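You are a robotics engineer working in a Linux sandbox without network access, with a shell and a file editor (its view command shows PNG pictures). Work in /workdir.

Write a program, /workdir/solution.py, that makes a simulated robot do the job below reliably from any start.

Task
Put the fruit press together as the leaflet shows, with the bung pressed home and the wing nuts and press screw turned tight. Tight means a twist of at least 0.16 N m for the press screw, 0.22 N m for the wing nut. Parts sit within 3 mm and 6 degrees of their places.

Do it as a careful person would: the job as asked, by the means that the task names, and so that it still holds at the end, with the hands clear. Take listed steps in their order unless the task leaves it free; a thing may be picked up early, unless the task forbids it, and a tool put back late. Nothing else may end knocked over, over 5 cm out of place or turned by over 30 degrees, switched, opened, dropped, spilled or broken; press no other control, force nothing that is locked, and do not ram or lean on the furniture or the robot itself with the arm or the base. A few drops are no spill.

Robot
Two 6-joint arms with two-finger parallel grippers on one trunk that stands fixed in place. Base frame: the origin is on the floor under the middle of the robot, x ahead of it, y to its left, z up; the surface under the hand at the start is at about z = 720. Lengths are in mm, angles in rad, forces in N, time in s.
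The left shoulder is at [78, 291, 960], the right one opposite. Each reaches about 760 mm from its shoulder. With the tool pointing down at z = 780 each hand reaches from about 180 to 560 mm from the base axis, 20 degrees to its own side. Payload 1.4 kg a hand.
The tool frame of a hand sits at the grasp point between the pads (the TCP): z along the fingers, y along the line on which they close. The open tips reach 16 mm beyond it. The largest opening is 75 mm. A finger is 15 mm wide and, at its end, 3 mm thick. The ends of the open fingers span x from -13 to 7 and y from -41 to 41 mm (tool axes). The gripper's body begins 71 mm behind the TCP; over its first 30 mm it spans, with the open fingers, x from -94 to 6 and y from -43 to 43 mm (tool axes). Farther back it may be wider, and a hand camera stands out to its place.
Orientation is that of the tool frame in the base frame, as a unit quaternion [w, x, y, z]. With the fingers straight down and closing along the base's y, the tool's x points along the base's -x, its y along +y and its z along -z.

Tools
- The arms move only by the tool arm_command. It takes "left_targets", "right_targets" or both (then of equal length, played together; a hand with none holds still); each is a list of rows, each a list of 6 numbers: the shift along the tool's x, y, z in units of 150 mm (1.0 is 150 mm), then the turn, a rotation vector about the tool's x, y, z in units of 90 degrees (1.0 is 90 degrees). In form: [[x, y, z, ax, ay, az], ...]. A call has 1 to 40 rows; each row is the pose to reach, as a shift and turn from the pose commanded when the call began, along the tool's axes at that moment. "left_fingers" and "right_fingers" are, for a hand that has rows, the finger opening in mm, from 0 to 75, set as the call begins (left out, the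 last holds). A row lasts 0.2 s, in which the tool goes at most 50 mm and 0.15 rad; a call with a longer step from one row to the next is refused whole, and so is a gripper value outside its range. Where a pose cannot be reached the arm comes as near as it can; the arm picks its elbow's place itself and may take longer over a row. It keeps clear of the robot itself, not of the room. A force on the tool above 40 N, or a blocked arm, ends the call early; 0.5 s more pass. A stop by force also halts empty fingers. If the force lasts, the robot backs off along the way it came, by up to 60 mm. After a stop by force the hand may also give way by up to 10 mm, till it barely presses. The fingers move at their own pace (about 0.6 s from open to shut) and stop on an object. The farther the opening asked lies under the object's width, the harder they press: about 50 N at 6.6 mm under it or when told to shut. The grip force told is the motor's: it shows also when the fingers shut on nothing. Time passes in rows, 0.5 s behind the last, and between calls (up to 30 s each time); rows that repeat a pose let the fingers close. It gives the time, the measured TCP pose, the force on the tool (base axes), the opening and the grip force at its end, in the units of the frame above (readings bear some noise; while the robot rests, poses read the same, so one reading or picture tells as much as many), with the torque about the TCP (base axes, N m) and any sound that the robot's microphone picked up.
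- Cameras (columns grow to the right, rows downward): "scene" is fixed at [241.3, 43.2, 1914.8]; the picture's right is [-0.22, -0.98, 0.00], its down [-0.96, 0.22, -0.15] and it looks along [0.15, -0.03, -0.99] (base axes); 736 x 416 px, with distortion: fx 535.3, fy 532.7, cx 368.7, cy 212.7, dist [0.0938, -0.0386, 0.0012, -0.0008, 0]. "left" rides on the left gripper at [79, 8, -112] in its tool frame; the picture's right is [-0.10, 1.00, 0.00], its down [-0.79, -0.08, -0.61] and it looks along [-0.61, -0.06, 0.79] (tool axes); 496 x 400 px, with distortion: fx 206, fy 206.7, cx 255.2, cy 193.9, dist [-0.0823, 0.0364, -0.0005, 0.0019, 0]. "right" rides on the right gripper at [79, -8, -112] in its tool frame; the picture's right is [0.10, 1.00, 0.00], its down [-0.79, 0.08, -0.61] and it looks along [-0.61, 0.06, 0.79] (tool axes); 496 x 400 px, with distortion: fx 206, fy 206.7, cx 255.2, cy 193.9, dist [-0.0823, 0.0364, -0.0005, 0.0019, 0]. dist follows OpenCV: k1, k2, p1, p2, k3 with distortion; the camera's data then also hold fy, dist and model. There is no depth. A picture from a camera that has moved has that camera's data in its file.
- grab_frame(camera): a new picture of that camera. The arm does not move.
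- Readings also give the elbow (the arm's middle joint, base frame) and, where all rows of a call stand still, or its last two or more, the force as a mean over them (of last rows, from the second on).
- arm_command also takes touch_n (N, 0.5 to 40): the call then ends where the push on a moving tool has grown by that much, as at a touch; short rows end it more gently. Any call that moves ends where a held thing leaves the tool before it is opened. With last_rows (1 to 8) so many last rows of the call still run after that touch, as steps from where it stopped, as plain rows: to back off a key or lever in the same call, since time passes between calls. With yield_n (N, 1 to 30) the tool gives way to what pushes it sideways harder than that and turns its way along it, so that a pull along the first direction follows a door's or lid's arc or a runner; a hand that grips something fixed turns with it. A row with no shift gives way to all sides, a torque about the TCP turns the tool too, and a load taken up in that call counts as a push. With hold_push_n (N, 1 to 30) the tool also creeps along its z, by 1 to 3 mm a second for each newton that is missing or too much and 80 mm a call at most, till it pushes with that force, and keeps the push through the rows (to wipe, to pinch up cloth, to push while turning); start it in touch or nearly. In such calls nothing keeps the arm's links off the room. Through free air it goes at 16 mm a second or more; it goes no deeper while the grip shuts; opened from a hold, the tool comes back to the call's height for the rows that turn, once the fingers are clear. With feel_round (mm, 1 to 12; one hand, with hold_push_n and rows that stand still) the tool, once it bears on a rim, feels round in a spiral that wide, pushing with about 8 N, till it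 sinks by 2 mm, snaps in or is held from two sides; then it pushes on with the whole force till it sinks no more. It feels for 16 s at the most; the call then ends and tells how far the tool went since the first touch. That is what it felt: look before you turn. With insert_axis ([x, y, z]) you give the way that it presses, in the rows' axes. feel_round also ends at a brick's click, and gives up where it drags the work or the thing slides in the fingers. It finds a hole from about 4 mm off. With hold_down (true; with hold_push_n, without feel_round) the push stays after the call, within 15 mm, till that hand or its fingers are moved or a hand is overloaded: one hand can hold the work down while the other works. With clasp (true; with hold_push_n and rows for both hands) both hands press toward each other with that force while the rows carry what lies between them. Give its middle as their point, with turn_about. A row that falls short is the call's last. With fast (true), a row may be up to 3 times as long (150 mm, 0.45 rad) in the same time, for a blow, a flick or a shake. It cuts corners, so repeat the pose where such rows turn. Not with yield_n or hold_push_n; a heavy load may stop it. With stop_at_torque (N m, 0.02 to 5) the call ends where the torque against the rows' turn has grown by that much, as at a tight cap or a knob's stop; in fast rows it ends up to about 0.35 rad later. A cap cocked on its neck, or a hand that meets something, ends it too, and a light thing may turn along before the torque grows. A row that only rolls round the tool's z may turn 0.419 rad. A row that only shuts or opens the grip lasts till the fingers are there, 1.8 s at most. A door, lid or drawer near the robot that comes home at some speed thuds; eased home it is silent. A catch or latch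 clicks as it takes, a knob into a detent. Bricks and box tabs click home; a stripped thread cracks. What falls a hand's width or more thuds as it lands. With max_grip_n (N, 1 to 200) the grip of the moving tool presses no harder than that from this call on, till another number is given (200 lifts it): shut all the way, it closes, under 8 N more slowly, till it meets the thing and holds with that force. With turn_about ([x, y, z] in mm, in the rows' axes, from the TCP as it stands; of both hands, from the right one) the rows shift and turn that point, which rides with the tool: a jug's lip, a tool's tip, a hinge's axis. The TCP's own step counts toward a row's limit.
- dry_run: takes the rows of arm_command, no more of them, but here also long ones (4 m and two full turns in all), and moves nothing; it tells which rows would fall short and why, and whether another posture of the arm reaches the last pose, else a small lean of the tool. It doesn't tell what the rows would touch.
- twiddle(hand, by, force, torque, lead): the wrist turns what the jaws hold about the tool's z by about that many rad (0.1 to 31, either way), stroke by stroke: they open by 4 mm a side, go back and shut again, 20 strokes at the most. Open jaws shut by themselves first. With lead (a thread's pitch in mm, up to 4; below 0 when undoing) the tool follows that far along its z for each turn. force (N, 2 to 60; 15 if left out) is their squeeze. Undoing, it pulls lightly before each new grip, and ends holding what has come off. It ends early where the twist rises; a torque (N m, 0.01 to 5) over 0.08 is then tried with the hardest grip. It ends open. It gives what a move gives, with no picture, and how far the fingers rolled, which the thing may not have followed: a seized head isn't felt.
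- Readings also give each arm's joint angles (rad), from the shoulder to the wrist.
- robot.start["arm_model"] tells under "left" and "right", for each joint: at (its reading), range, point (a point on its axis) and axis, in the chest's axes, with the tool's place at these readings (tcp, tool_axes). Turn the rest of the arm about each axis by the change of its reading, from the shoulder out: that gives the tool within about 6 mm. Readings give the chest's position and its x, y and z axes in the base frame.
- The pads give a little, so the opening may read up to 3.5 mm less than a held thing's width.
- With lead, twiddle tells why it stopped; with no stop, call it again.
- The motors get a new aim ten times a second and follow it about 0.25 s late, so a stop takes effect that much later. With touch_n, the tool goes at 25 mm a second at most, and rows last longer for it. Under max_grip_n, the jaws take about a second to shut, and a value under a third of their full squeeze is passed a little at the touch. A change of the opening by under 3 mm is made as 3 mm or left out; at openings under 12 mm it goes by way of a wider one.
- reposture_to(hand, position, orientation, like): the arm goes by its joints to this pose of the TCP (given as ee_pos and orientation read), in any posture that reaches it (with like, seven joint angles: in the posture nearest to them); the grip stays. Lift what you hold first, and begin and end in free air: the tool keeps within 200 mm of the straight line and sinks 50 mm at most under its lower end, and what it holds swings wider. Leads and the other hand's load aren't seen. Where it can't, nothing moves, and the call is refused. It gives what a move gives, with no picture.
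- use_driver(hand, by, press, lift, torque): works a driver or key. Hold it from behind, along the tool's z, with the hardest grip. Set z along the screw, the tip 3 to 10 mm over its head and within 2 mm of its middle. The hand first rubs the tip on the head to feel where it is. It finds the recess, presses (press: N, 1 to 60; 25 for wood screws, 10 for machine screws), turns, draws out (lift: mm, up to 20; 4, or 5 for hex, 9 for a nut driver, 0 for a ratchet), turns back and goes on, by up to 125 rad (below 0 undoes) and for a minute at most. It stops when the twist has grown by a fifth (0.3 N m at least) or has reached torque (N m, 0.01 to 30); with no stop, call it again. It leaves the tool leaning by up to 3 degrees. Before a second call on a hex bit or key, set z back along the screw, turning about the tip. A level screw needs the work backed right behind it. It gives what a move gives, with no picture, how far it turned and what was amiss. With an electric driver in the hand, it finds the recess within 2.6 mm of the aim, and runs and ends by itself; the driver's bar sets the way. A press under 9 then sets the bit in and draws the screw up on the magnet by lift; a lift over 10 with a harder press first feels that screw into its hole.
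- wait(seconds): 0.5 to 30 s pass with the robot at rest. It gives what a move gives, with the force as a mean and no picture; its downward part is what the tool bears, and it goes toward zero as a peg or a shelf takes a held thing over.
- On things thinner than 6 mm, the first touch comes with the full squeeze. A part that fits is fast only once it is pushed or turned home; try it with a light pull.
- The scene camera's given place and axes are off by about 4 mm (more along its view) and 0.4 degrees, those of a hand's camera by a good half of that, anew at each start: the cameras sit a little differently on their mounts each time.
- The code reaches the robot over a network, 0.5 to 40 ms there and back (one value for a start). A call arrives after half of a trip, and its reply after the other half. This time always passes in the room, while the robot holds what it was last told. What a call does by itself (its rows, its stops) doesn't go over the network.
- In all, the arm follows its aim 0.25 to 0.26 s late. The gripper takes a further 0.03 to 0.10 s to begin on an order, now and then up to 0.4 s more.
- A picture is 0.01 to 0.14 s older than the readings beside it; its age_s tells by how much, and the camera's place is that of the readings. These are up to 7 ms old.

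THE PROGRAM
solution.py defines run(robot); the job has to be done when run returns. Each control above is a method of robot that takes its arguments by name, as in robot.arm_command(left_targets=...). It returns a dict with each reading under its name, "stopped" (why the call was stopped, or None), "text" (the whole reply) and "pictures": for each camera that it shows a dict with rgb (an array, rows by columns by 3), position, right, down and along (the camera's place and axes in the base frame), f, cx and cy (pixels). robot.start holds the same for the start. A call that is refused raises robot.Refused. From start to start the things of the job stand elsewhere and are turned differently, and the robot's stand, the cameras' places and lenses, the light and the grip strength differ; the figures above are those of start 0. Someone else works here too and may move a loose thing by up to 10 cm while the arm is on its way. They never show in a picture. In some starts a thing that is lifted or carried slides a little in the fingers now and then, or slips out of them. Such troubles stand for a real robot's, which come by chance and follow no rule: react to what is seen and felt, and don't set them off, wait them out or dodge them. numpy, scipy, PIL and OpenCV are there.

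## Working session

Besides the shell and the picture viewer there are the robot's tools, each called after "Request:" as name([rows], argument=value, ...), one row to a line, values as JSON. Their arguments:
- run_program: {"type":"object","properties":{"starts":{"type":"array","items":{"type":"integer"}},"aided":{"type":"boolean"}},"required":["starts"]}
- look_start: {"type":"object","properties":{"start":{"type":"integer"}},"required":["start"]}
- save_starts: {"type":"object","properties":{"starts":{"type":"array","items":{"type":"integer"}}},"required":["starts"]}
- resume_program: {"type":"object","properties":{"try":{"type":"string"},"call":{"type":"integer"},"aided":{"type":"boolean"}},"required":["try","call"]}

Start 0 reads:
time: 0.0
left_ee_pos: [294.9, 161.0, 1023.1]
left_orientation: [0.005, 0.003, 1.0, 0.003]
left_contact_force: [-0.5, -0.7, 0.1]
left_ft_torque: [0.03, -0.03, -0.02]
left_finger_gap: 75.0
left_gripper_force: 0.0
left_joint angles: [0.468, 0.157, 0.0, 1.482, 1.496, 1.58, 0.463]
left_elbow: [115.0, 272.0, 1221.1]
right_ee_pos: [268.3, -456.2, 1019.7]
right_orientation: [-0.002, 0.004, 1.0, -0.005]
right_contact_force: [-0.2, 0.0, 0.1]
right_ft_torque: [0.03, 0.01, -0.01]
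right_finger_gap: 75.0
right_gripper_force: 0.0
right_joint angles: [-0.55, 0.103, 0.0, 1.56, 1.477, 1.581, -0.541]
right_elbow: [100.0, -324.0, 1222.9]
chest position: [0.1, 0.0, 960.1]
chest axes: [[1.0, 0.0, 0.0], [0.0, 1.0, 0.0], [0.0, 0.0, 1.0]]
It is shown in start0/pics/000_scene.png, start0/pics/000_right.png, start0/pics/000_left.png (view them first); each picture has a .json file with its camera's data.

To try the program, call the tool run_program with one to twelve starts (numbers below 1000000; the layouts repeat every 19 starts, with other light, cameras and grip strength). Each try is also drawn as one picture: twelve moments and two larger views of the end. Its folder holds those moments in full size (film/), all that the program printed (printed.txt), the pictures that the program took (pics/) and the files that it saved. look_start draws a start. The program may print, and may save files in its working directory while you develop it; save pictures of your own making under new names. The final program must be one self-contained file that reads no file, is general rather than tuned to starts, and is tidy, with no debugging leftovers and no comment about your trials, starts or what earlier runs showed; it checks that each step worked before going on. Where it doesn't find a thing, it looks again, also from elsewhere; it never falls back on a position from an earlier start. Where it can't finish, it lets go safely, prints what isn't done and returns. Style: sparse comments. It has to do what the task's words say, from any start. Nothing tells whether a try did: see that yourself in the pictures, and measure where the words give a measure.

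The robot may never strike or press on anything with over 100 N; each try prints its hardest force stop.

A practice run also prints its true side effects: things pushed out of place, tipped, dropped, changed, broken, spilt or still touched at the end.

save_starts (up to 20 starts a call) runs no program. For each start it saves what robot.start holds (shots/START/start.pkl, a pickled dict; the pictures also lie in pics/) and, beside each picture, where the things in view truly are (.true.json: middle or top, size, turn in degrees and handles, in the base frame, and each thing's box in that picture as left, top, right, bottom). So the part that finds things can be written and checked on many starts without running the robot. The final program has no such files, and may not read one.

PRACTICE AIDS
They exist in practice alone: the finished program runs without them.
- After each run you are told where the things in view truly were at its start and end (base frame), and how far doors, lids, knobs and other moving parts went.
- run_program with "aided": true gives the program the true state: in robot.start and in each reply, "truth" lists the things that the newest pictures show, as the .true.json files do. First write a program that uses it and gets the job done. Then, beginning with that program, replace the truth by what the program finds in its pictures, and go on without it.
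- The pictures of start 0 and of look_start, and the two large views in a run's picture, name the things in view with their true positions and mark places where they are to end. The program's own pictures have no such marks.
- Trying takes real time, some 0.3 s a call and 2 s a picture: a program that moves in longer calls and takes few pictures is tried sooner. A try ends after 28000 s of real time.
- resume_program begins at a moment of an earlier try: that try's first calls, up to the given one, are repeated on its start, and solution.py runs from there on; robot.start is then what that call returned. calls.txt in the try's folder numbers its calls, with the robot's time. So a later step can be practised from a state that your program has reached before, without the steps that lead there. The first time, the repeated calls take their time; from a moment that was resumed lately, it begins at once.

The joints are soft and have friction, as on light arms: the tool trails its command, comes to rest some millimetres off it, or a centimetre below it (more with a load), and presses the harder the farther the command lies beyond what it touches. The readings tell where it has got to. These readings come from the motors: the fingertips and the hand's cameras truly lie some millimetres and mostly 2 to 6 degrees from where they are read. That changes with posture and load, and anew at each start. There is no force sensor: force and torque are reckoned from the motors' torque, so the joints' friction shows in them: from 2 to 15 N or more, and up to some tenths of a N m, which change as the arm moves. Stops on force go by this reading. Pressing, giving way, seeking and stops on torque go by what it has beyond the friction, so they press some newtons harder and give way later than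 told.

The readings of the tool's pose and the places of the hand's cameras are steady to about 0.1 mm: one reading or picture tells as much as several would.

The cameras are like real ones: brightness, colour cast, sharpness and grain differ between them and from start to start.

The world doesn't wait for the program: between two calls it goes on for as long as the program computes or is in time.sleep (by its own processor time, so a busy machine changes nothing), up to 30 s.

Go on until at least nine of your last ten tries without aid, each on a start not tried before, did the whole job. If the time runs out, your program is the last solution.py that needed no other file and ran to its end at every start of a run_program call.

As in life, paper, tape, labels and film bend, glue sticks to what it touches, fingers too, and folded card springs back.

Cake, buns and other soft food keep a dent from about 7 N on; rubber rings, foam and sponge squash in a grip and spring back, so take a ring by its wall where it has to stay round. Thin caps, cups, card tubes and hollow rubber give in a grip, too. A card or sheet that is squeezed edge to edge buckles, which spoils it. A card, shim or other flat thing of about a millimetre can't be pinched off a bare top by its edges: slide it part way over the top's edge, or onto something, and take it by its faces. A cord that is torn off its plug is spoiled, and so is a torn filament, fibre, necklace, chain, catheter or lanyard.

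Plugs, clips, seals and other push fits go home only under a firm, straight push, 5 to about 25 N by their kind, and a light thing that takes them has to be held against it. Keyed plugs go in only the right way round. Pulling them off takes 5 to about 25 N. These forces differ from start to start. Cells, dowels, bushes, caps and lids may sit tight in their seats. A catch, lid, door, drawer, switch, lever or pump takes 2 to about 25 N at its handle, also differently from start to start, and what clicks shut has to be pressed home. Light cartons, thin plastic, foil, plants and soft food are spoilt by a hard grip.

```bash
cd /workdir; ls -laR . | head -50; cat start0/pics/*.json; python3 -c "import sys,numpy,scipy,cv2;print(sys.version,numpy.__version__,scipy.__version__,cv2.__version__)"; nproc; free -g
```

```text
.:
total 16
drwxr-xr-x  4 agent agent 4096 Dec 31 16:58 .
drwxr-xr-x 22 root  root  4096 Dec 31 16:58 ..
drwxr-xr-x  2 agent agent 4096 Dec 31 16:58 pics
drwxr-xr-x  3 agent agent 4096 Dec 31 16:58 start0

./pics:
total 8
drwxr-xr-x 2 agent agent 4096 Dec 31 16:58 .
drwxr-xr-x 4 agent agent 4096 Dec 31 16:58 ..

./start0:
total 12
drwxr-xr-x 3 agent agent 4096 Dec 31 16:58 .
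drwxr-xr-x 4 agent agent 4096 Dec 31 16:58 ..
drwxr-xr-x 2 agent agent 4096 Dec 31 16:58 pics

./start0/pics:
total 924
drwxr-xr-x 2 agent agent   4096 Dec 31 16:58 .
drwxr-xr-x 3 agent agent   4096 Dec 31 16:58 ..
-rw-r--r-- 1 agent agent    275 Jan  1  1970 000_left.json
-rw-r--r-- 1 agent agent 235998 Jan  1  1970 000_left.png
-rw-r--r-- 1 agent agent    274 Jan  1  1970 000_right.json
-rw-r--r-- 1 agent agent 262544 Jan  1  1970 000_right.png
-rw-r--r-- 1 agent agent    272 Jan  1  1970 000_scene.json
-rw-r--r-- 1 agent agent 418617 Jan  1  1970 000_scene.png
{"position": [215.0, 168.0, 1134.0], "right": [0.1023, 0.9947, 0.0072], "down": [0.7803, -0.0848, 0.6195], "along": [0.6169, -0.0577, -0.785], "f": 206.0, "cx": 255.2, "cy": 193.9, "fy": 206.7, "dist": [-0.0823, 0.0364, -0.0005, 0.0019, 0], "model": "radial", "age_s": 0.081}{"position": [189.3, -461.8, 1132.7], "right": [-0.0892, 0.996, -0.0085], "down": [0.79, 0.0758, 0.6084], "along": [0.6066, 0.0476, -0.7936], "f": 206.0, "cx": 255.2, "cy": 193.9, "fy": 206.7, "dist": [-0.0823, 0.0364, -0.0005, 0.0019, 0], "model": "radial", "age_s": 0.078}{"position": [241.3, 43.2, 1914.8], "right": [-0.2182, -0.9759, 0.0], "down": [-0.9645, 0.2157, -0.1527], "along": [0.149, -0.0333, -0.9883], "f": 535.3, "cx": 368.7, "cy": 212.7, "fy": 532.7, "dist": [0.0938, -0.0386, 0.0012, -0.0008, 0], "model": "radial", "age_s": 0.1}3.13.15 (main, Aug  5 2026, 12:25:43) [GCC 15.3.0] 2.3.5 1.16.1 4.12.0
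2
               total        used        free      shared  buff/cache   available
Mem:               3           0           3           0           0           3
Swap:              0           0           0
```

View /workdir/start0/pics/000_scene.png

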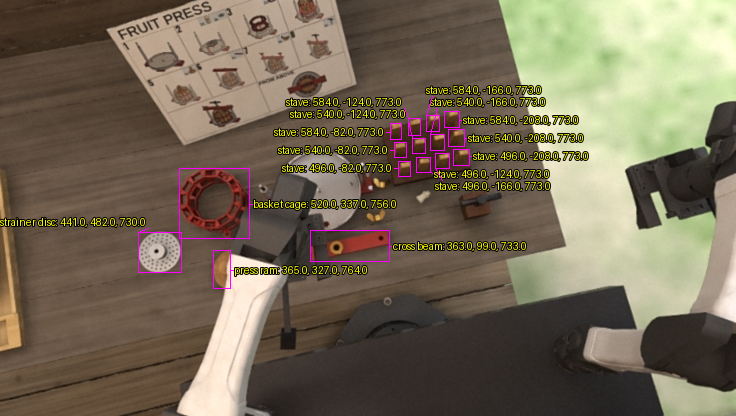

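View /workdir/start0/pics/000_left.png

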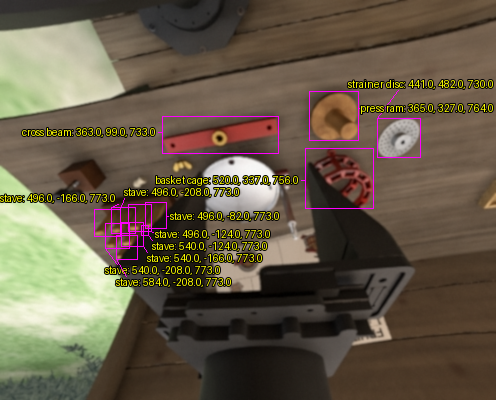

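View /workdir/start0/pics/000_right.png

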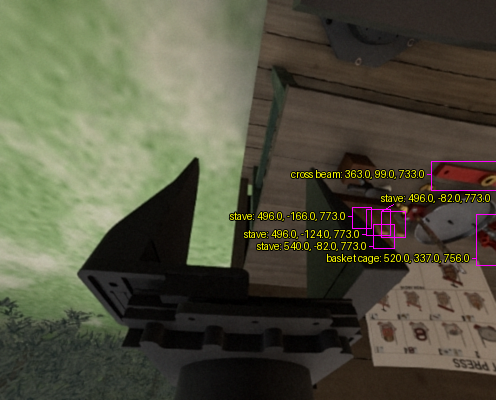

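Request:
save_starts(starts=[0,1,2,3,4,5,6,7,8,9,10,11,12,13,14,15,16,17,18])

```text
shots/0: start.pkl, pics/000_scene.true.json, pics/000_right.true.json, pics/000_left.true.json
shots/1: start.pkl, pics/000_scene.true.json, pics/000_right.true.json, pics/000_left.true.json
shots/2: start.pkl, pics/000_scene.true.json, pics/000_right.true.json, pics/000_left.true.json
shots/3: start.pkl, pics/000_scene.true.json, pics/000_right.true.json, pics/000_left.true.json
shots/4: start.pkl, pics/000_scene.true.json, pics/000_right.true.json, pics/000_left.true.json
shots/5: start.pkl, pics/000_scene.true.json, pics/000_right.true.json, pics/000_left.true.json
shots/6: start.pkl, pics/000_scene.true.json, pics/000_right.true.json, pics/000_left.true.json
shots/7: start.pkl, pics/000_scene.true.json, pics/000_right.true.json, pics/000_left.true.json
shots/8: start.pkl, pics/000_scene.true.json, pics/000_right.true.json, pics/000_left.true.json
shots/9: start.pkl, pics/000_scene.true.json, pics/000_right.true.json, pics/000_left.true.json
shots/10: start.pkl, pics/000_scene.true.json, pics/000_right.true.json, pics/000_left.true.json
shots/11: start.pkl, pics/000_scene.true.json, pics/000_right.true.json, pics/000_left.true.json
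shots/12: start.pkl, pics/000_scene.true.json, pics/000_right.true.json, pics/000_left.true.json
shots/13: start.pkl, pics/000_scene.true.json, pics/000_right.true.json, pics/000_left.true.json
shots/14: start.pkl, pics/000_scene.true.json, pics/000_right.true.json, pics/000_left.true.json
shots/15: start.pkl, pics/000_scene.true.json, pics/000_right.true.json, pics/000_left.true.json
shots/16: start.pkl, pics/000_scene.true.json, pics/000_right.true.json, pics/000_left.true.json
shots/17: start.pkl, pics/000_scene.true.json, pics/000_right.true.json, pics/000_left.true.json
shots/18: start.pkl, pics/000_scene.true.json, pics/000_right.true.json, pics/000_left.true.json
```

Request:
look_start(start=1)

```text
time: 0.0
left_ee_pos: [306.0, 297.3, 1019.2]
left_orientation: [0.003, 0.01, 1.0, -0.005]
left_contact_force: [-0.1, -0.9, -1.6]
left_ft_torque: [-0.01, 0.03, 0.03]
left_finger_gap: 75.0
left_gripper_force: 0.1
left_joint angles: [0.007, 0.073, 0.0, 1.592, 1.471, 1.56, -0.012]
left_elbow: [99.0, 299.9, 1223.1]
right_ee_pos: [204.5, -519.4, 1020.8]
right_orientation: [-0.001, 0.004, 1.0, -0.002]
right_contact_force: [0.9, 0.7, -0.3]
right_ft_torque: [-0.04, 0.01, 0.03]
right_finger_gap: 75.0
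right_gripper_force: 0.0
right_joint angles: [-0.859, 0.073, 0.0, 1.587, 1.478, 1.576, -0.852]
right_elbow: [85.9, -330.1, 1222.9]
chest position: [-0.0, -0.1, 959.9]
chest axes: [[1.0, 0.0004, 0.0], [-0.0004, 1.0, 0.0], [0.0, 0.0, 1.0]]
pictures: runs/002_start1/pics/000_scene.png, runs/002_start1/pics/000_right.png, runs/002_start1/pics/000_left.png
```

```bash
cd /workdir; ls shots/0 shots/0/pics; python3 -c "
import json,pickle
d=json.load(open('shots/0/pics/000_scene.true.json'))
print(type(d))
for t in (d if isinstance(d,list) else d.items()): print(t)
s=pickle.load(open('shots/0/start.pkl','rb'))
for k,v in s.items():
    if k!='pictures': print(k,':',v)
    else:
        for c,p in v.items(): print(c,{a:(b if a!='rgb' else b.shape) for a,b in p.items()})
"
```

```text
shots/0:
pics
start.pkl

shots/0/pics:
000_left.json
000_left.png
000_left.true.json
000_right.json
000_right.png
000_right.true.json
000_scene.json
000_scene.png
000_scene.true.json
<class 'dict'>
('time_s', 0.0)
('things', [{'name': 'strainer disc', 'centre': [441.0, 482.0, 730.0], 'size': [90.0, 86.0, 20.0], 'yaw': 161.0, 'tilt': 0, 'foot_top_z': [720.0, 740.0], 'box': [138, 232, 181, 272]}, {'name': 'basket cage', 'centre': [520.0, 337.0, 756.0], 'size': [164.0, 134.0, 72.0], 'yaw': -175.0, 'tilt': 0, 'foot_top_z': [720.0, 792.0], 'box': [179, 168, 249, 238]}, {'name': 'stave', 'centre': [496.0, -82.0, 773.0], 'size': [10.0, 20.0, 98.0], 'yaw': 0.0, 'tilt': 0, 'foot_top_z': [724.0, 822.0], 'box': [398, 161, 410, 176]}, {'name': 'stave', 'centre': [496.0, -124.0, 773.0], 'size': [10.0, 20.0, 98.0], 'yaw': 0.0, 'tilt': 0, 'foot_top_z': [724.0, 822.0], 'box': [416, 157, 430, 172]}, {'name': 'stave', 'centre': [496.0, -166.0, 773.0], 'size': [10.0, 20.0, 98.0], 'yaw': 0.0, 'tilt': 0, 'foot_top_z':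 [724.0, 822.0], 'box': [435, 153, 449, 168]}, {'name': 'stave', 'centre': [496.0, -208.0, 773.0], 'size': [10.0, 20.0, 98.0], 'yaw': 0.0, 'tilt': 0, 'foot_top_z': [724.0, 822.0], 'box': [453, 149, 469, 165]}, {'name': 'stave', 'centre': [540.0, -82.0, 773.0], 'size': [10.0, 20.0, 98.0], 'yaw': 0.0, 'tilt': 0, 'foot_top_z': [724.0, 822.0], 'box': [394, 142, 406, 157]}, {'name': 'stave', 'centre': [540.0, -124.0, 773.0], 'size': [10.0, 20.0, 98.0], 'yaw': 0.0, 'tilt': 0, 'foot_top_z': [724.0, 822.0], 'box': [412, 138, 425, 153]}, {'name': 'stave', 'centre': [540.0, -166.0, 773.0], 'size': [10.0, 20.0, 98.0], 'yaw': 0.0, 'tilt': 0, 'foot_top_z': [724.0, 822.0], 'box': [430, 134, 444, 150]}, {'name': 'stave', 'centre': [540.0, -208.0, 773.0], 'size': [10.0, 20.0, 98.0], 'yaw': 0.0, 'tilt': 0, 'foot_top_z': [724.0, 822.0], 'box': [448, 129, 464, 146]}, {'name': 'stave', 'centre': [584.0, -82.0, 773.0], 'size': [10.0, 20.0, 98.0], 'yaw': 0.0, 'tilt': 0, 'foot_top_z': [724.0, 822.0], 'box': [390, 123, 401, 139]}, {'name': 'stave', 'centre': [584.0, -124.0, 773.0], 'size': [10.0, 20.0, 98.0], 'yaw': 0.0, 'tilt': 0, 'foot_top_z': [724.0, 822.0], 'box': [408, 118, 420, 135]}, {'name': 'stave', 'centre': [584.0, -166.0, 773.0], 'size': [10.0, 20.0, 98.0], 'yaw': 0.0, 'tilt': 0, 'foot_top_z': [724.0, 822.0], 'box': [426, 115, 439, 131]}, {'name': 'stave', 'centre': [584.0, -208.0, 773.0], 'size': [10.0, 20.0, 98.0], 'yaw': 0.0, 'tilt': 0, 'foot_top_z': [724.0, 822.0], 'box': [444, 111, 459, 127]}, {'name': 'press ram', 'centre': [365.0, 327.0, 764.0], 'size': [91.0, 91.0, 88.0], 'yaw': 0.0, 'tilt': 0, 'foot_top_z': [720.0, 808.0], 'box': [213, 250, 230, 288]}, {'name': 'cross beam', 'centre': [363.0, 99.0, 733.0], 'size': [232.0, 32.0, 26.0], 'yaw': -90.0, 'tilt': 0, 'foot_top_z':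 [720.0, 746.0], 'box': [310, 230, 389, 261]}])
stopped : None
text : time: 0.0
left_ee_pos: [294.9, 161.0, 1023.1]
left_orientation: [0.005, 0.003, 1.0, 0.003]
left_contact_force: [-0.5, -0.7, 0.1]
left_ft_torque: [0.03, -0.03, -0.02]
left_finger_gap: 75.0
left_gripper_force: 0.0
left_joint angles: [0.468, 0.157, 0.0, 1.482, 1.496, 1.58, 0.463]
left_elbow: [115.0, 272.0, 1221.1]
right_ee_pos: [268.3, -456.2, 1019.7]
right_orientation: [-0.002, 0.004, 1.0, -0.005]
right_contact_force: [-0.2, 0.0, 0.1]
right_ft_torque: [0.03, 0.01, -0.01]
right_finger_gap: 75.0
right_gripper_force: 0.0
right_joint angles: [-0.55, 0.103, 0.0, 1.56, 1.477, 1.581, -0.541]
right_elbow: [100.0, -324.0, 1222.9]
chest position: [0.1, 0.0, 960.1]
chest axes: [[1.0, 0.0, 0.0], [0.0, 1.0, 0.0], [0.0, 0.0, 1.0]]
time : 0.0
left_ee_pos : [294.9, 161.0, 1023.1]
left_orientation : [0.005, 0.003, 1.0, 0.003]
left_contact_force : [-0.5, -0.7, 0.1]
left_ft_torque : [0.03, -0.03, -0.02]
left_finger_gap : 75.0
left_gripper_force : 0.0
left_joint angles : [0.468, 0.157, 0.0, 1.482, 1.496, 1.58, 0.463]
left_elbow : [115.0, 272.0, 1221.1]
right_ee_pos : [268.3, -456.2, 1019.7]
right_orientation : [-0.002, 0.004, 1.0, -0.005]
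right_contact_force : [-0.2, 0.0, 0.1]
right_ft_torque : [0.03, 0.01, -0.01]
right_finger_gap : 75.0
right_gripper_force : 0.0
right_joint angles : [-0.55, 0.103, 0.0, 1.56, 1.477, 1.581, -0.541]
right_elbow : [100.0, -324.0, 1222.9]
chest position : [0.1, 0.0, 960.1]
chest axes : [[1.0, 0.0, 0.0], [0.0, 1.0, 0.0], [0.0, 0.0, 1.0]]
scene {'position': array([ 241.3,   43.2, 1914.8]), 'right': array([-0.2182, -0.9759,  0.    ]), 'down': array([-0.9645,  0.2157, -0.1527]), 'along': array([ 0.149 , -0.0333, -0.9883]), 'f': 535.3, 'cx': 368.7, 'cy': 212.7, 'fy': 532.7, 'dist': array([ 0.0938, -0.0386,  0.0012, -0.0008,  0.    ]), 'model': 'radial', 'age_s': 0.1, 'rgb': (416, 736, 3)}
right {'position': array([ 189.3, -461.8, 1132.7]), 'right': array([-0.0892,  0.996 , -0.0085]), 'down': array([0.79  , 0.0758, 0.6084]), 'along': array([ 0.6066,  0.0476, -0.7936]), 'f': 206.0, 'cx': 255.2, 'cy': 193.9, 'fy': 206.7, 'dist': array([-0.0823,  0.0364, -0.0005,  0.0019,  0.    ]), 'model': 'radial', 'age_s': 0.078, 'rgb': (400, 496, 3)}
left {'position': array([ 215.,  168., 1134.]), 'right': array([0.1023, 0.9947, 0.0072]), 'down': array([ 0.7803, -0.0848,  0.6195]), 'along': array([ 0.6169, -0.0577, -0.785 ]), 'f': 206.0, 'cx': 255.2, 'cy': 193.9, 'fy': 206.7, 'dist': array([-0.0823,  0.0364, -0.0005,  0.0019,  0.    ]), 'model': 'radial', 'age_s': 0.081, 'rgb': (400, 496, 3)}
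arm_model : {'left': {'at': [0.46757, 0.15708, 0.0, 1.48231, 1.49557, 1.57952, 0.46304], 'range': [[-2.58309, 3.01942], [-1.53589, 2.05949], [0.0, 0.0], [0.03491, 3.05433], [-1.53589, 1.53589], [0.03491, 3.10669], [-2.05949, 2.05949]], 'point': [[60.0, 300.0, -40.9], [77.8, 291.0, 0.0], [77.8, 291.0, 0.0], [114.7, 272.4, 260.8], [336.6, 160.4, 303.8], [372.3, 142.3, 230.1], [337.4, 160.3, 194.5]], 'axis': [[0.0, 0.0, -1.0], [0.4507, 0.8927, 0.0], [0.0, 0.0, 0.0], [0.4507, 0.8927, 0.0], [0.4507, 0.8927, 0.0], [0.8927, -0.4506, 0.0067], [-0.01, -0.0048, 0.9999]], 'slides': [False, False, False, False, False, False, False], 'tcp': [294.7, 161.1, 63.1], 'tool_axes': [[-0.9999, 0.0044, -0.0099], [0.0044, 1.0, 0.0048], [0.01, 0.0048, -0.9999]]}, 'right': {'at': [-0.54908, 0.1021, 0.0, 1.56085, 1.47655, 1.58179, -0.54105], 'range': [[-2.58309, 3.01942], [-1.53589, 2.05949], [0.0, 0.0], [0.03491, 3.05433], [-1.53589, 1.53589], [0.03491, 3.10669], [-2.05949, 2.05949]], 'point': [[60.0, -300.0, -40.9], [77.1, -310.4, 0.0], [77.1, -310.4, 0.0], [100.0, -324.5, 262.6], [312.8, -454.7, 299.8], [346.7, -475.4, 225.9], [312.8, -455.1, 190.5]], 'axis': [[0.0, 0.0, 1.0], [0.5219, 0.853, 0.0], [0.0, 0.0, 0.0], [0.5219, 0.853, 0.0], [0.5219, 0.853, 0.0], [-0.853, 0.5219, -0.002], [-0.0041, -0.0105, -0.9999]], 'slides': [False, False, False, False, False, False, False], 'tcp': [268.3, -456.2, 59.7], 'tool_axes': [[-1.0, 0.008, 0.004], [0.0079, 0.9999, -0.0105], [-0.0041, -0.0105, -0.9999]]}}
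```

View /workdir/runs/002_start1/pics/000_scene.png

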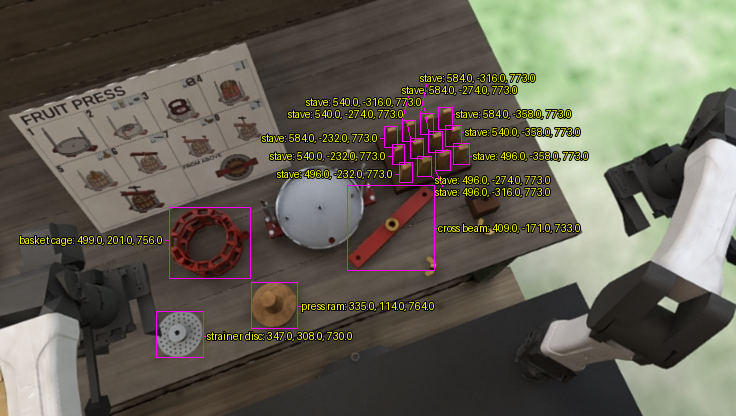

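```bash
cd /workdir; mkdir -p dev tmp; cat > dev/mont.py <<'E'
import pickle,numpy as np,cv2
ims=[pickle.load(open(f'shots/{i}/start.pkl','rb'))['pictures']['scene']['rgb'][:,:,::-1].copy() for i in range(19)]
for i,im in enumerate(ims): cv2.putText(im,str(i),(5,25),0,0.9,(0,255,255),2)
ims.append(ims[0]*0)
for k in range(0,20,6):
    sub=ims[k:k+6]
    while len(sub)<6: sub.append(ims[0]*0)
    cv2.imwrite(f'tmp/mont{k//6}.png',np.vstack([np.hstack(sub[j:j+2]) for j in range(0,6,2)]))
E
python3 dev/mont.py; python3 - <<'E'
import json
for i in range(19):
    seen={}
    for c in ('scene','left','right'):
        for t in json.load(open(f'/workdir/shots/{i}/pics/000_{c}.true.json'))['things']:
            seen[(t['name'],tuple(t['centre']))]=t
    print('--',i)
    st=[t for t in seen.values() if t['name']=='stave']
    print('  staves',len(st),[ (t['centre'],t['yaw'],t['size']) for t in st[:1]+st[-1:]])
    for t in seen.values():
        if t['name']!='stave': print('  ',{k:v for k,v in t.items() if k not in('box','tilt')})
E
```

```text
-- 0
  staves 12 [([496.0, -82.0, 773.0], 0.0, [10.0, 20.0, 98.0]), ([584.0, -208.0, 773.0], 0.0, [10.0, 20.0, 98.0])]
   {'name': 'strainer disc', 'centre': [441.0, 482.0, 730.0], 'size': [90.0, 86.0, 20.0], 'yaw': 161.0, 'foot_top_z': [720.0, 740.0]}
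   {'name': 'basket cage', 'centre': [520.0, 337.0, 756.0], 'size': [164.0, 134.0, 72.0], 'yaw': -175.0, 'foot_top_z': [720.0, 792.0]}
   {'name': 'press ram', 'centre': [365.0, 327.0, 764.0], 'size': [91.0, 91.0, 88.0], 'yaw': 0.0, 'foot_top_z': [720.0, 808.0]}
   {'name': 'cross beam', 'centre': [363.0, 99.0, 733.0], 'size': [232.0, 32.0, 26.0], 'yaw': -90.0, 'foot_top_z': [720.0, 746.0]}
-- 1
  staves 12 [([496.0, -232.0, 773.0], 0.0, [10.0, 20.0, 98.0]), ([584.0, -358.0, 773.0], 0.0, [10.0, 20.0, 98.0])]
   {'name': 'strainer disc', 'centre': [347.0, 308.0, 730.0], 'size': [90.0, 86.0, 20.0], 'yaw': 49.0, 'foot_top_z': [720.0, 740.0]}
   {'name': 'basket cage', 'centre': [499.0, 201.0, 756.0], 'size': [164.0, 134.0, 72.0], 'yaw': -90.0, 'foot_top_z': [720.0, 792.0]}
   {'name': 'press ram', 'centre': [335.0, 114.0, 764.0], 'size': [91.0, 91.0, 88.0], 'yaw': -90.0, 'foot_top_z': [720.0, 808.0]}
   {'name': 'cross beam', 'centre': [409.0, -171.0, 733.0], 'size': [232.0, 32.0, 26.0], 'yaw': -65.0, 'foot_top_z': [720.0, 746.0]}
-- 2
  staves 12 [([496.0, -132.0, 773.0], 0.0, [10.0, 20.0, 98.0]), ([584.0, -258.0, 773.0], 0.0, [10.0, 20.0, 98.0])]
   {'name': 'strainer disc', 'centre': [354.0, 331.0, 730.0], 'size': [90.0, 86.0, 20.0], 'yaw': -166.0, 'foot_top_z': [720.0, 740.0]}
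   {'name': 'basket cage', 'centre': [514.0, 386.0, 756.0], 'size': [164.0, 134.0, 72.0], 'yaw': -174.0, 'foot_top_z': [720.0, 792.0]}
   {'name': 'press ram', 'centre': [403.0, 135.0, 764.0], 'size': [91.0, 91.0, 88.0], 'yaw': 87.0, 'foot_top_z': [720.0, 808.0]}
   {'name': 'cross beam', 'centre': [283.0, 48.0, 733.0], 'size': [232.0, 32.0, 26.0], 'yaw': -88.0, 'foot_top_z': [720.0, 746.0]}
-- 3
  staves 12 [([496.0, -82.0, 773.0], 0.0, [10.0, 20.0, 98.0]), ([584.0, -208.0, 773.0], 0.0, [10.0, 20.0, 98.0])]
   {'name': 'strainer disc', 'centre': [330.0, 464.0, 730.0], 'size': [90.0, 86.0, 20.0], 'yaw': 4.0, 'foot_top_z': [720.0, 740.0]}
   {'name': 'basket cage', 'centre': [523.0, 385.0, 756.0], 'size': [164.0, 134.0, 72.0], 'yaw': -17.0, 'foot_top_z': [720.0, 792.0]}
   {'name': 'press ram', 'centre': [356.0, 288.0, 764.0], 'size': [91.0, 91.0, 88.0], 'yaw': -97.0, 'foot_top_z': [720.0, 808.0]}
   {'name': 'cross beam', 'centre': [311.0, 62.0, 733.0], 'size': [232.0, 32.0, 26.0], 'yaw': 83.0, 'foot_top_z': [720.0, 746.0]}
-- 4
  staves 12 [([496.0, -182.0, 773.0], 0.0, [10.0, 20.0, 98.0]), ([584.0, -308.0, 773.0], 0.0, [10.0, 20.0, 98.0])]
   {'name': 'strainer disc', 'centre': [349.0, 371.0, 730.0], 'size': [90.0, 86.0, 20.0], 'yaw': -91.0, 'foot_top_z': [720.0, 740.0]}
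   {'name': 'basket cage', 'centre': [533.0, 215.0, 756.0], 'size': [164.0, 134.0, 72.0], 'yaw': 143.0, 'foot_top_z': [720.0, 792.0]}
   {'name': 'press ram', 'centre': [346.0, 218.0, 764.0], 'size': [91.0, 91.0, 88.0], 'yaw': -96.0, 'foot_top_z': [720.0, 808.0]}
   {'name': 'cross beam', 'centre': [343.0, 1.0, 733.0], 'size': [232.0, 32.0, 26.0], 'yaw': -74.0, 'foot_top_z': [720.0, 746.0]}
-- 5
  staves 12 [([496.0, -182.0, 773.0], 0.0, [10.0, 20.0, 98.0]), ([584.0, -308.0, 773.0], 0.0, [10.0, 20.0, 98.0])]
   {'name': 'strainer disc', 'centre': [430.0, 418.0, 730.0], 'size': [90.0, 86.0, 20.0], 'yaw': -109.0, 'foot_top_z': [720.0, 740.0]}
   {'name': 'basket cage', 'centre': [547.0, 212.0, 756.0], 'size': [164.0, 134.0, 72.0], 'yaw': -69.0, 'foot_top_z': [720.0, 792.0]}
   {'name': 'press ram', 'centre': [373.0, 242.0, 764.0], 'size': [91.0, 91.0, 88.0], 'yaw': 11.0, 'foot_top_z': [720.0, 808.0]}
   {'name': 'cross beam', 'centre': [382.0, 51.0, 733.0], 'size': [232.0, 32.0, 26.0], 'yaw': -112.0, 'foot_top_z': [720.0, 746.0]}
-- 6
  staves 12 [([496.0, -182.0, 773.0], 0.0, [10.0, 20.0, 98.0]), ([584.0, -308.0, 773.0], 0.0, [10.0, 20.0, 98.0])]
   {'name': 'strainer disc', 'centre': [378.0, 423.0, 730.0], 'size': [90.0, 86.0, 20.0], 'yaw': 137.0, 'foot_top_z': [720.0, 740.0]}
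   {'name': 'basket cage', 'centre': [536.0, 230.0, 756.0], 'size': [164.0, 134.0, 72.0], 'yaw': 7.0, 'foot_top_z': [720.0, 792.0]}
   {'name': 'press ram', 'centre': [372.0, 222.0, 764.0], 'size': [91.0, 91.0, 88.0], 'yaw': -110.0, 'foot_top_z': [720.0, 808.0]}
   {'name': 'cross beam', 'centre': [322.0, -2.0, 733.0], 'size': [232.0, 32.0, 26.0], 'yaw': -76.0, 'foot_top_z': [720.0, 746.0]}
-- 7
  staves 12 [([496.0, -132.0, 773.0], 0.0, [10.0, 20.0, 98.0]), ([584.0, -258.0, 773.0], 0.0, [10.0, 20.0, 98.0])]
   {'name': 'strainer disc', 'centre': [360.0, 425.0, 730.0], 'size': [90.0, 86.0, 20.0], 'yaw': 169.0, 'foot_top_z': [720.0, 740.0]}
   {'name': 'basket cage', 'centre': [525.0, 307.0, 756.0], 'size': [164.0, 134.0, 72.0], 'yaw': 66.0, 'foot_top_z': [720.0, 792.0]}
   {'name': 'press ram', 'centre': [329.0, 251.0, 764.0], 'size': [91.0, 91.0, 88.0], 'yaw': -89.0, 'foot_top_z': [720.0, 808.0]}
   {'name': 'cross beam', 'centre': [373.0, 54.0, 733.0], 'size': [232.0, 32.0, 26.0], 'yaw': -68.0, 'foot_top_z': [720.0, 746.0]}
-- 8
  staves 12 [([496.0, -82.0, 773.0], 0.0, [10.0, 20.0, 98.0]), ([584.0, -208.0, 773.0], 0.0, [10.0, 20.0, 98.0])]
   {'name': 'strainer disc', 'centre': [352.0, 483.0, 730.0], 'size': [90.0, 86.0, 20.0], 'yaw': 44.0, 'foot_top_z': [720.0, 740.0]}
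   {'name': 'basket cage', 'centre': [506.0, 410.0, 756.0], 'size': [164.0, 134.0, 72.0], 'yaw': -90.0, 'foot_top_z': [720.0, 792.0]}
   {'name': 'press ram', 'centre': [350.0, 304.0, 764.0], 'size': [91.0, 91.0, 88.0], 'yaw': 17.0, 'foot_top_z': [720.0, 808.0]}
   {'name': 'cross beam', 'centre': [337.0, 115.0, 733.0], 'size': [232.0, 32.0, 26.0], 'yaw': -87.0, 'foot_top_z': [720.0, 746.0]}
-- 9
  staves 12 [([496.0, -232.0, 773.0], 0.0, [10.0, 20.0, 98.0]), ([584.0, -358.0, 773.0], 0.0, [10.0, 20.0, 98.0])]
   {'name': 'strainer disc', 'centre': [357.0, 316.0, 730.0], 'size': [90.0, 86.0, 20.0], 'yaw': -2.0, 'foot_top_z': [720.0, 740.0]}
   {'name': 'basket cage', 'centre': [542.0, 191.0, 756.0], 'size': [164.0, 134.0, 72.0], 'yaw': -117.0, 'foot_top_z': [720.0, 792.0]}
   {'name': 'press ram', 'centre': [355.0, 144.0, 764.0], 'size': [91.0, 91.0, 88.0], 'yaw': 142.0, 'foot_top_z': [720.0, 808.0]}
   {'name': 'cross beam', 'centre': [354.0, -90.0, 733.0], 'size': [232.0, 32.0, 26.0], 'yaw': -82.0, 'foot_top_z': [720.0, 746.0]}
-- 10
  staves 12 [([496.0, -132.0, 773.0], 0.0, [10.0, 20.0, 98.0]), ([584.0, -258.0, 773.0], 0.0, [10.0, 20.0, 98.0])]
   {'name': 'strainer disc', 'centre': [389.0, 358.0, 730.0], 'size': [90.0, 86.0, 20.0], 'yaw': 7.0, 'foot_top_z': [720.0, 740.0]}
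   {'name': 'basket cage', 'centre': [565.0, 361.0, 756.0], 'size': [164.0, 134.0, 72.0], 'yaw': 100.0, 'foot_top_z': [720.0, 792.0]}
   {'name': 'press ram', 'centre': [420.0, 169.0, 764.0], 'size': [91.0, 91.0, 88.0], 'yaw': -62.0, 'foot_top_z': [720.0, 808.0]}
   {'name': 'cross beam', 'centre': [302.0, 154.0, 733.0], 'size': [232.0, 32.0, 26.0], 'yaw': 81.0, 'foot_top_z': [720.0, 746.0]}
-- 11
  staves 12 [([496.0, -82.0, 773.0], 0.0, [10.0, 20.0, 98.0]), ([584.0, -208.0, 773.0], 0.0, [10.0, 20.0, 98.0])]
   {'name': 'strainer disc', 'centre': [433.0, 457.0, 730.0], 'size': [90.0, 86.0, 20.0], 'yaw': 40.0, 'foot_top_z': [720.0, 740.0]}
   {'name': 'basket cage', 'centre': [546.0, 291.0, 756.0], 'size': [164.0, 134.0, 72.0], 'yaw': 176.0, 'foot_top_z': [720.0, 792.0]}
   {'name': 'press ram', 'centre': [376.0, 287.0, 764.0], 'size': [91.0, 91.0, 88.0], 'yaw': -79.0, 'foot_top_z': [720.0, 808.0]}
   {'name': 'cross beam', 'centre': [310.0, 69.0, 733.0], 'size': [232.0, 32.0, 26.0], 'yaw': -82.0, 'foot_top_z': [720.0, 746.0]}
-- 12
  staves 12 [([496.0, -182.0, 773.0], 0.0, [10.0, 20.0, 98.0]), ([584.0, -308.0, 773.0], 0.0, [10.0, 20.0, 98.0])]
   {'name': 'strainer disc', 'centre': [381.0, 402.0, 730.0], 'size': [90.0, 86.0, 20.0], 'yaw': -38.0, 'foot_top_z': [720.0, 740.0]}
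   {'name': 'basket cage', 'centre': [547.0, 223.0, 756.0], 'size': [164.0, 134.0, 72.0], 'yaw': -113.0, 'foot_top_z': [720.0, 792.0]}
   {'name': 'press ram', 'centre': [371.0, 226.0, 764.0], 'size': [91.0, 91.0, 88.0], 'yaw': 84.0, 'foot_top_z': [720.0, 808.0]}
   {'name': 'cross beam', 'centre': [388.0, 15.0, 733.0], 'size': [232.0, 32.0, 26.0], 'yaw': -83.0, 'foot_top_z': [720.0, 746.0]}
-- 13
  staves 12 [([496.0, -82.0, 773.0], 0.0, [10.0, 20.0, 98.0]), ([584.0, -208.0, 773.0], 0.0, [10.0, 20.0, 98.0])]
   {'name': 'strainer disc', 'centre': [314.0, 374.0, 730.0], 'size': [90.0, 86.0, 20.0], 'yaw': 41.0, 'foot_top_z': [720.0, 740.0]}
   {'name': 'basket cage', 'centre': [517.0, 433.0, 756.0], 'size': [164.0, 134.0, 72.0], 'yaw': 154.0, 'foot_top_z': [720.0, 792.0]}
   {'name': 'press ram', 'centre': [570.0, 225.0, 764.0], 'size': [91.0, 91.0, 88.0], 'yaw': 26.0, 'foot_top_z': [720.0, 808.0]}
   {'name': 'cross beam', 'centre': [395.0, 77.0, 733.0], 'size': [232.0, 32.0, 26.0], 'yaw': 94.0, 'foot_top_z': [720.0, 746.0]}
-- 14
  staves 12 [([496.0, -182.0, 773.0], 0.0, [10.0, 20.0, 98.0]), ([584.0, -308.0, 773.0], 0.0, [10.0, 20.0, 98.0])]
   {'name': 'strainer disc', 'centre': [366.0, 333.0, 730.0], 'size': [90.0, 86.0, 20.0], 'yaw': -3.0, 'foot_top_z': [720.0, 740.0]}
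   {'name': 'basket cage', 'centre': [528.0, 259.0, 756.0], 'size': [164.0, 134.0, 72.0], 'yaw': -114.0, 'foot_top_z': [720.0, 792.0]}
   {'name': 'press ram', 'centre': [334.0, 142.0, 764.0], 'size': [91.0, 91.0, 88.0], 'yaw': -78.0, 'foot_top_z': [720.0, 808.0]}
   {'name': 'cross beam', 'centre': [375.0, -59.0, 733.0], 'size': [232.0, 32.0, 26.0], 'yaw': -78.0, 'foot_top_z': [720.0, 746.0]}
-- 15
  staves 12 [([496.0, -82.0, 773.0], 0.0, [10.0, 20.0, 98.0]), ([584.0, -208.0, 773.0], 0.0, [10.0, 20.0, 98.0])]
   {'name': 'strainer disc', 'centre': [362.0, 477.0, 730.0], 'size': [90.0, 86.0, 20.0], 'yaw': -93.0, 'foot_top_z': [720.0, 740.0]}
   {'name': 'basket cage', 'centre': [527.0, 370.0, 756.0], 'size': [164.0, 134.0, 72.0], 'yaw': -107.0, 'foot_top_z': [720.0, 792.0]}
   {'name': 'press ram', 'centre': [339.0, 316.0, 764.0], 'size': [91.0, 91.0, 88.0], 'yaw': -107.0, 'foot_top_z': [720.0, 808.0]}
   {'name': 'cross beam', 'centre': [349.0, 46.0, 733.0], 'size': [232.0, 32.0, 26.0], 'yaw': -83.0, 'foot_top_z': [720.0, 746.0]}
-- 16
  staves 12 [([496.0, -182.0, 773.0], 0.0, [10.0, 20.0, 98.0]), ([584.0, -308.0, 773.0], 0.0, [10.0, 20.0, 98.0])]
   {'name': 'strainer disc', 'centre': [304.0, 403.0, 730.0], 'size': [90.0, 86.0, 20.0], 'yaw': 155.0, 'foot_top_z': [720.0, 740.0]}
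   {'name': 'basket cage', 'centre': [502.0, 292.0, 756.0], 'size': [164.0, 134.0, 72.0], 'yaw': -28.0, 'foot_top_z': [720.0, 792.0]}
   {'name': 'press ram', 'centre': [315.0, 173.0, 764.0], 'size': [91.0, 91.0, 88.0], 'yaw': 160.0, 'foot_top_z': [720.0, 808.0]}
   {'name': 'cross beam', 'centre': [318.0, -34.0, 733.0], 'size': [232.0, 32.0, 26.0], 'yaw': 78.0, 'foot_top_z': [720.0, 746.0]}
-- 17
  staves 12 [([496.0, -132.0, 773.0], 0.0, [10.0, 20.0, 98.0]), ([584.0, -258.0, 773.0], 0.0, [10.0, 20.0, 98.0])]
   {'name': 'strainer disc', 'centre': [385.0, 473.0, 730.0], 'size': [90.0, 86.0, 20.0], 'yaw': -127.0, 'foot_top_z': [720.0, 740.0]}
   {'name': 'basket cage', 'centre': [528.0, 244.0, 756.0], 'size': [164.0, 134.0, 72.0], 'yaw': 131.0, 'foot_top_z': [720.0, 792.0]}
   {'name': 'press ram', 'centre': [347.0, 200.0, 764.0], 'size': [91.0, 91.0, 88.0], 'yaw': -1.0, 'foot_top_z': [720.0, 808.0]}
   {'name': 'cross beam', 'centre': [367.0, 12.0, 733.0], 'size': [232.0, 32.0, 26.0], 'yaw': -85.0, 'foot_top_z': [720.0, 746.0]}
-- 18
  staves 12 [([496.0, -232.0, 773.0], 0.0, [10.0, 20.0, 98.0]), ([584.0, -358.0, 773.0], 0.0, [10.0, 20.0, 98.0])]
   {'name': 'strainer disc', 'centre': [319.0, 338.0, 730.0], 'size': [90.0, 86.0, 20.0], 'yaw': -144.0, 'foot_top_z': [720.0, 740.0]}
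   {'name': 'basket cage', 'centre': [515.0, 285.0, 756.0], 'size': [164.0, 134.0, 72.0], 'yaw': -147.0, 'foot_top_z': [720.0, 792.0]}
   {'name': 'press ram', 'centre': [341.0, 142.0, 764.0], 'size': [91.0, 91.0, 88.0], 'yaw': -6.0, 'foot_top_z': [720.0, 808.0]}
   {'name': 'cross beam', 'centre': [367.0, -157.0, 733.0], 'size': [232.0, 32.0, 26.0], 'yaw': 87.0, 'foot_top_z': [720.0, 746.0]}
```

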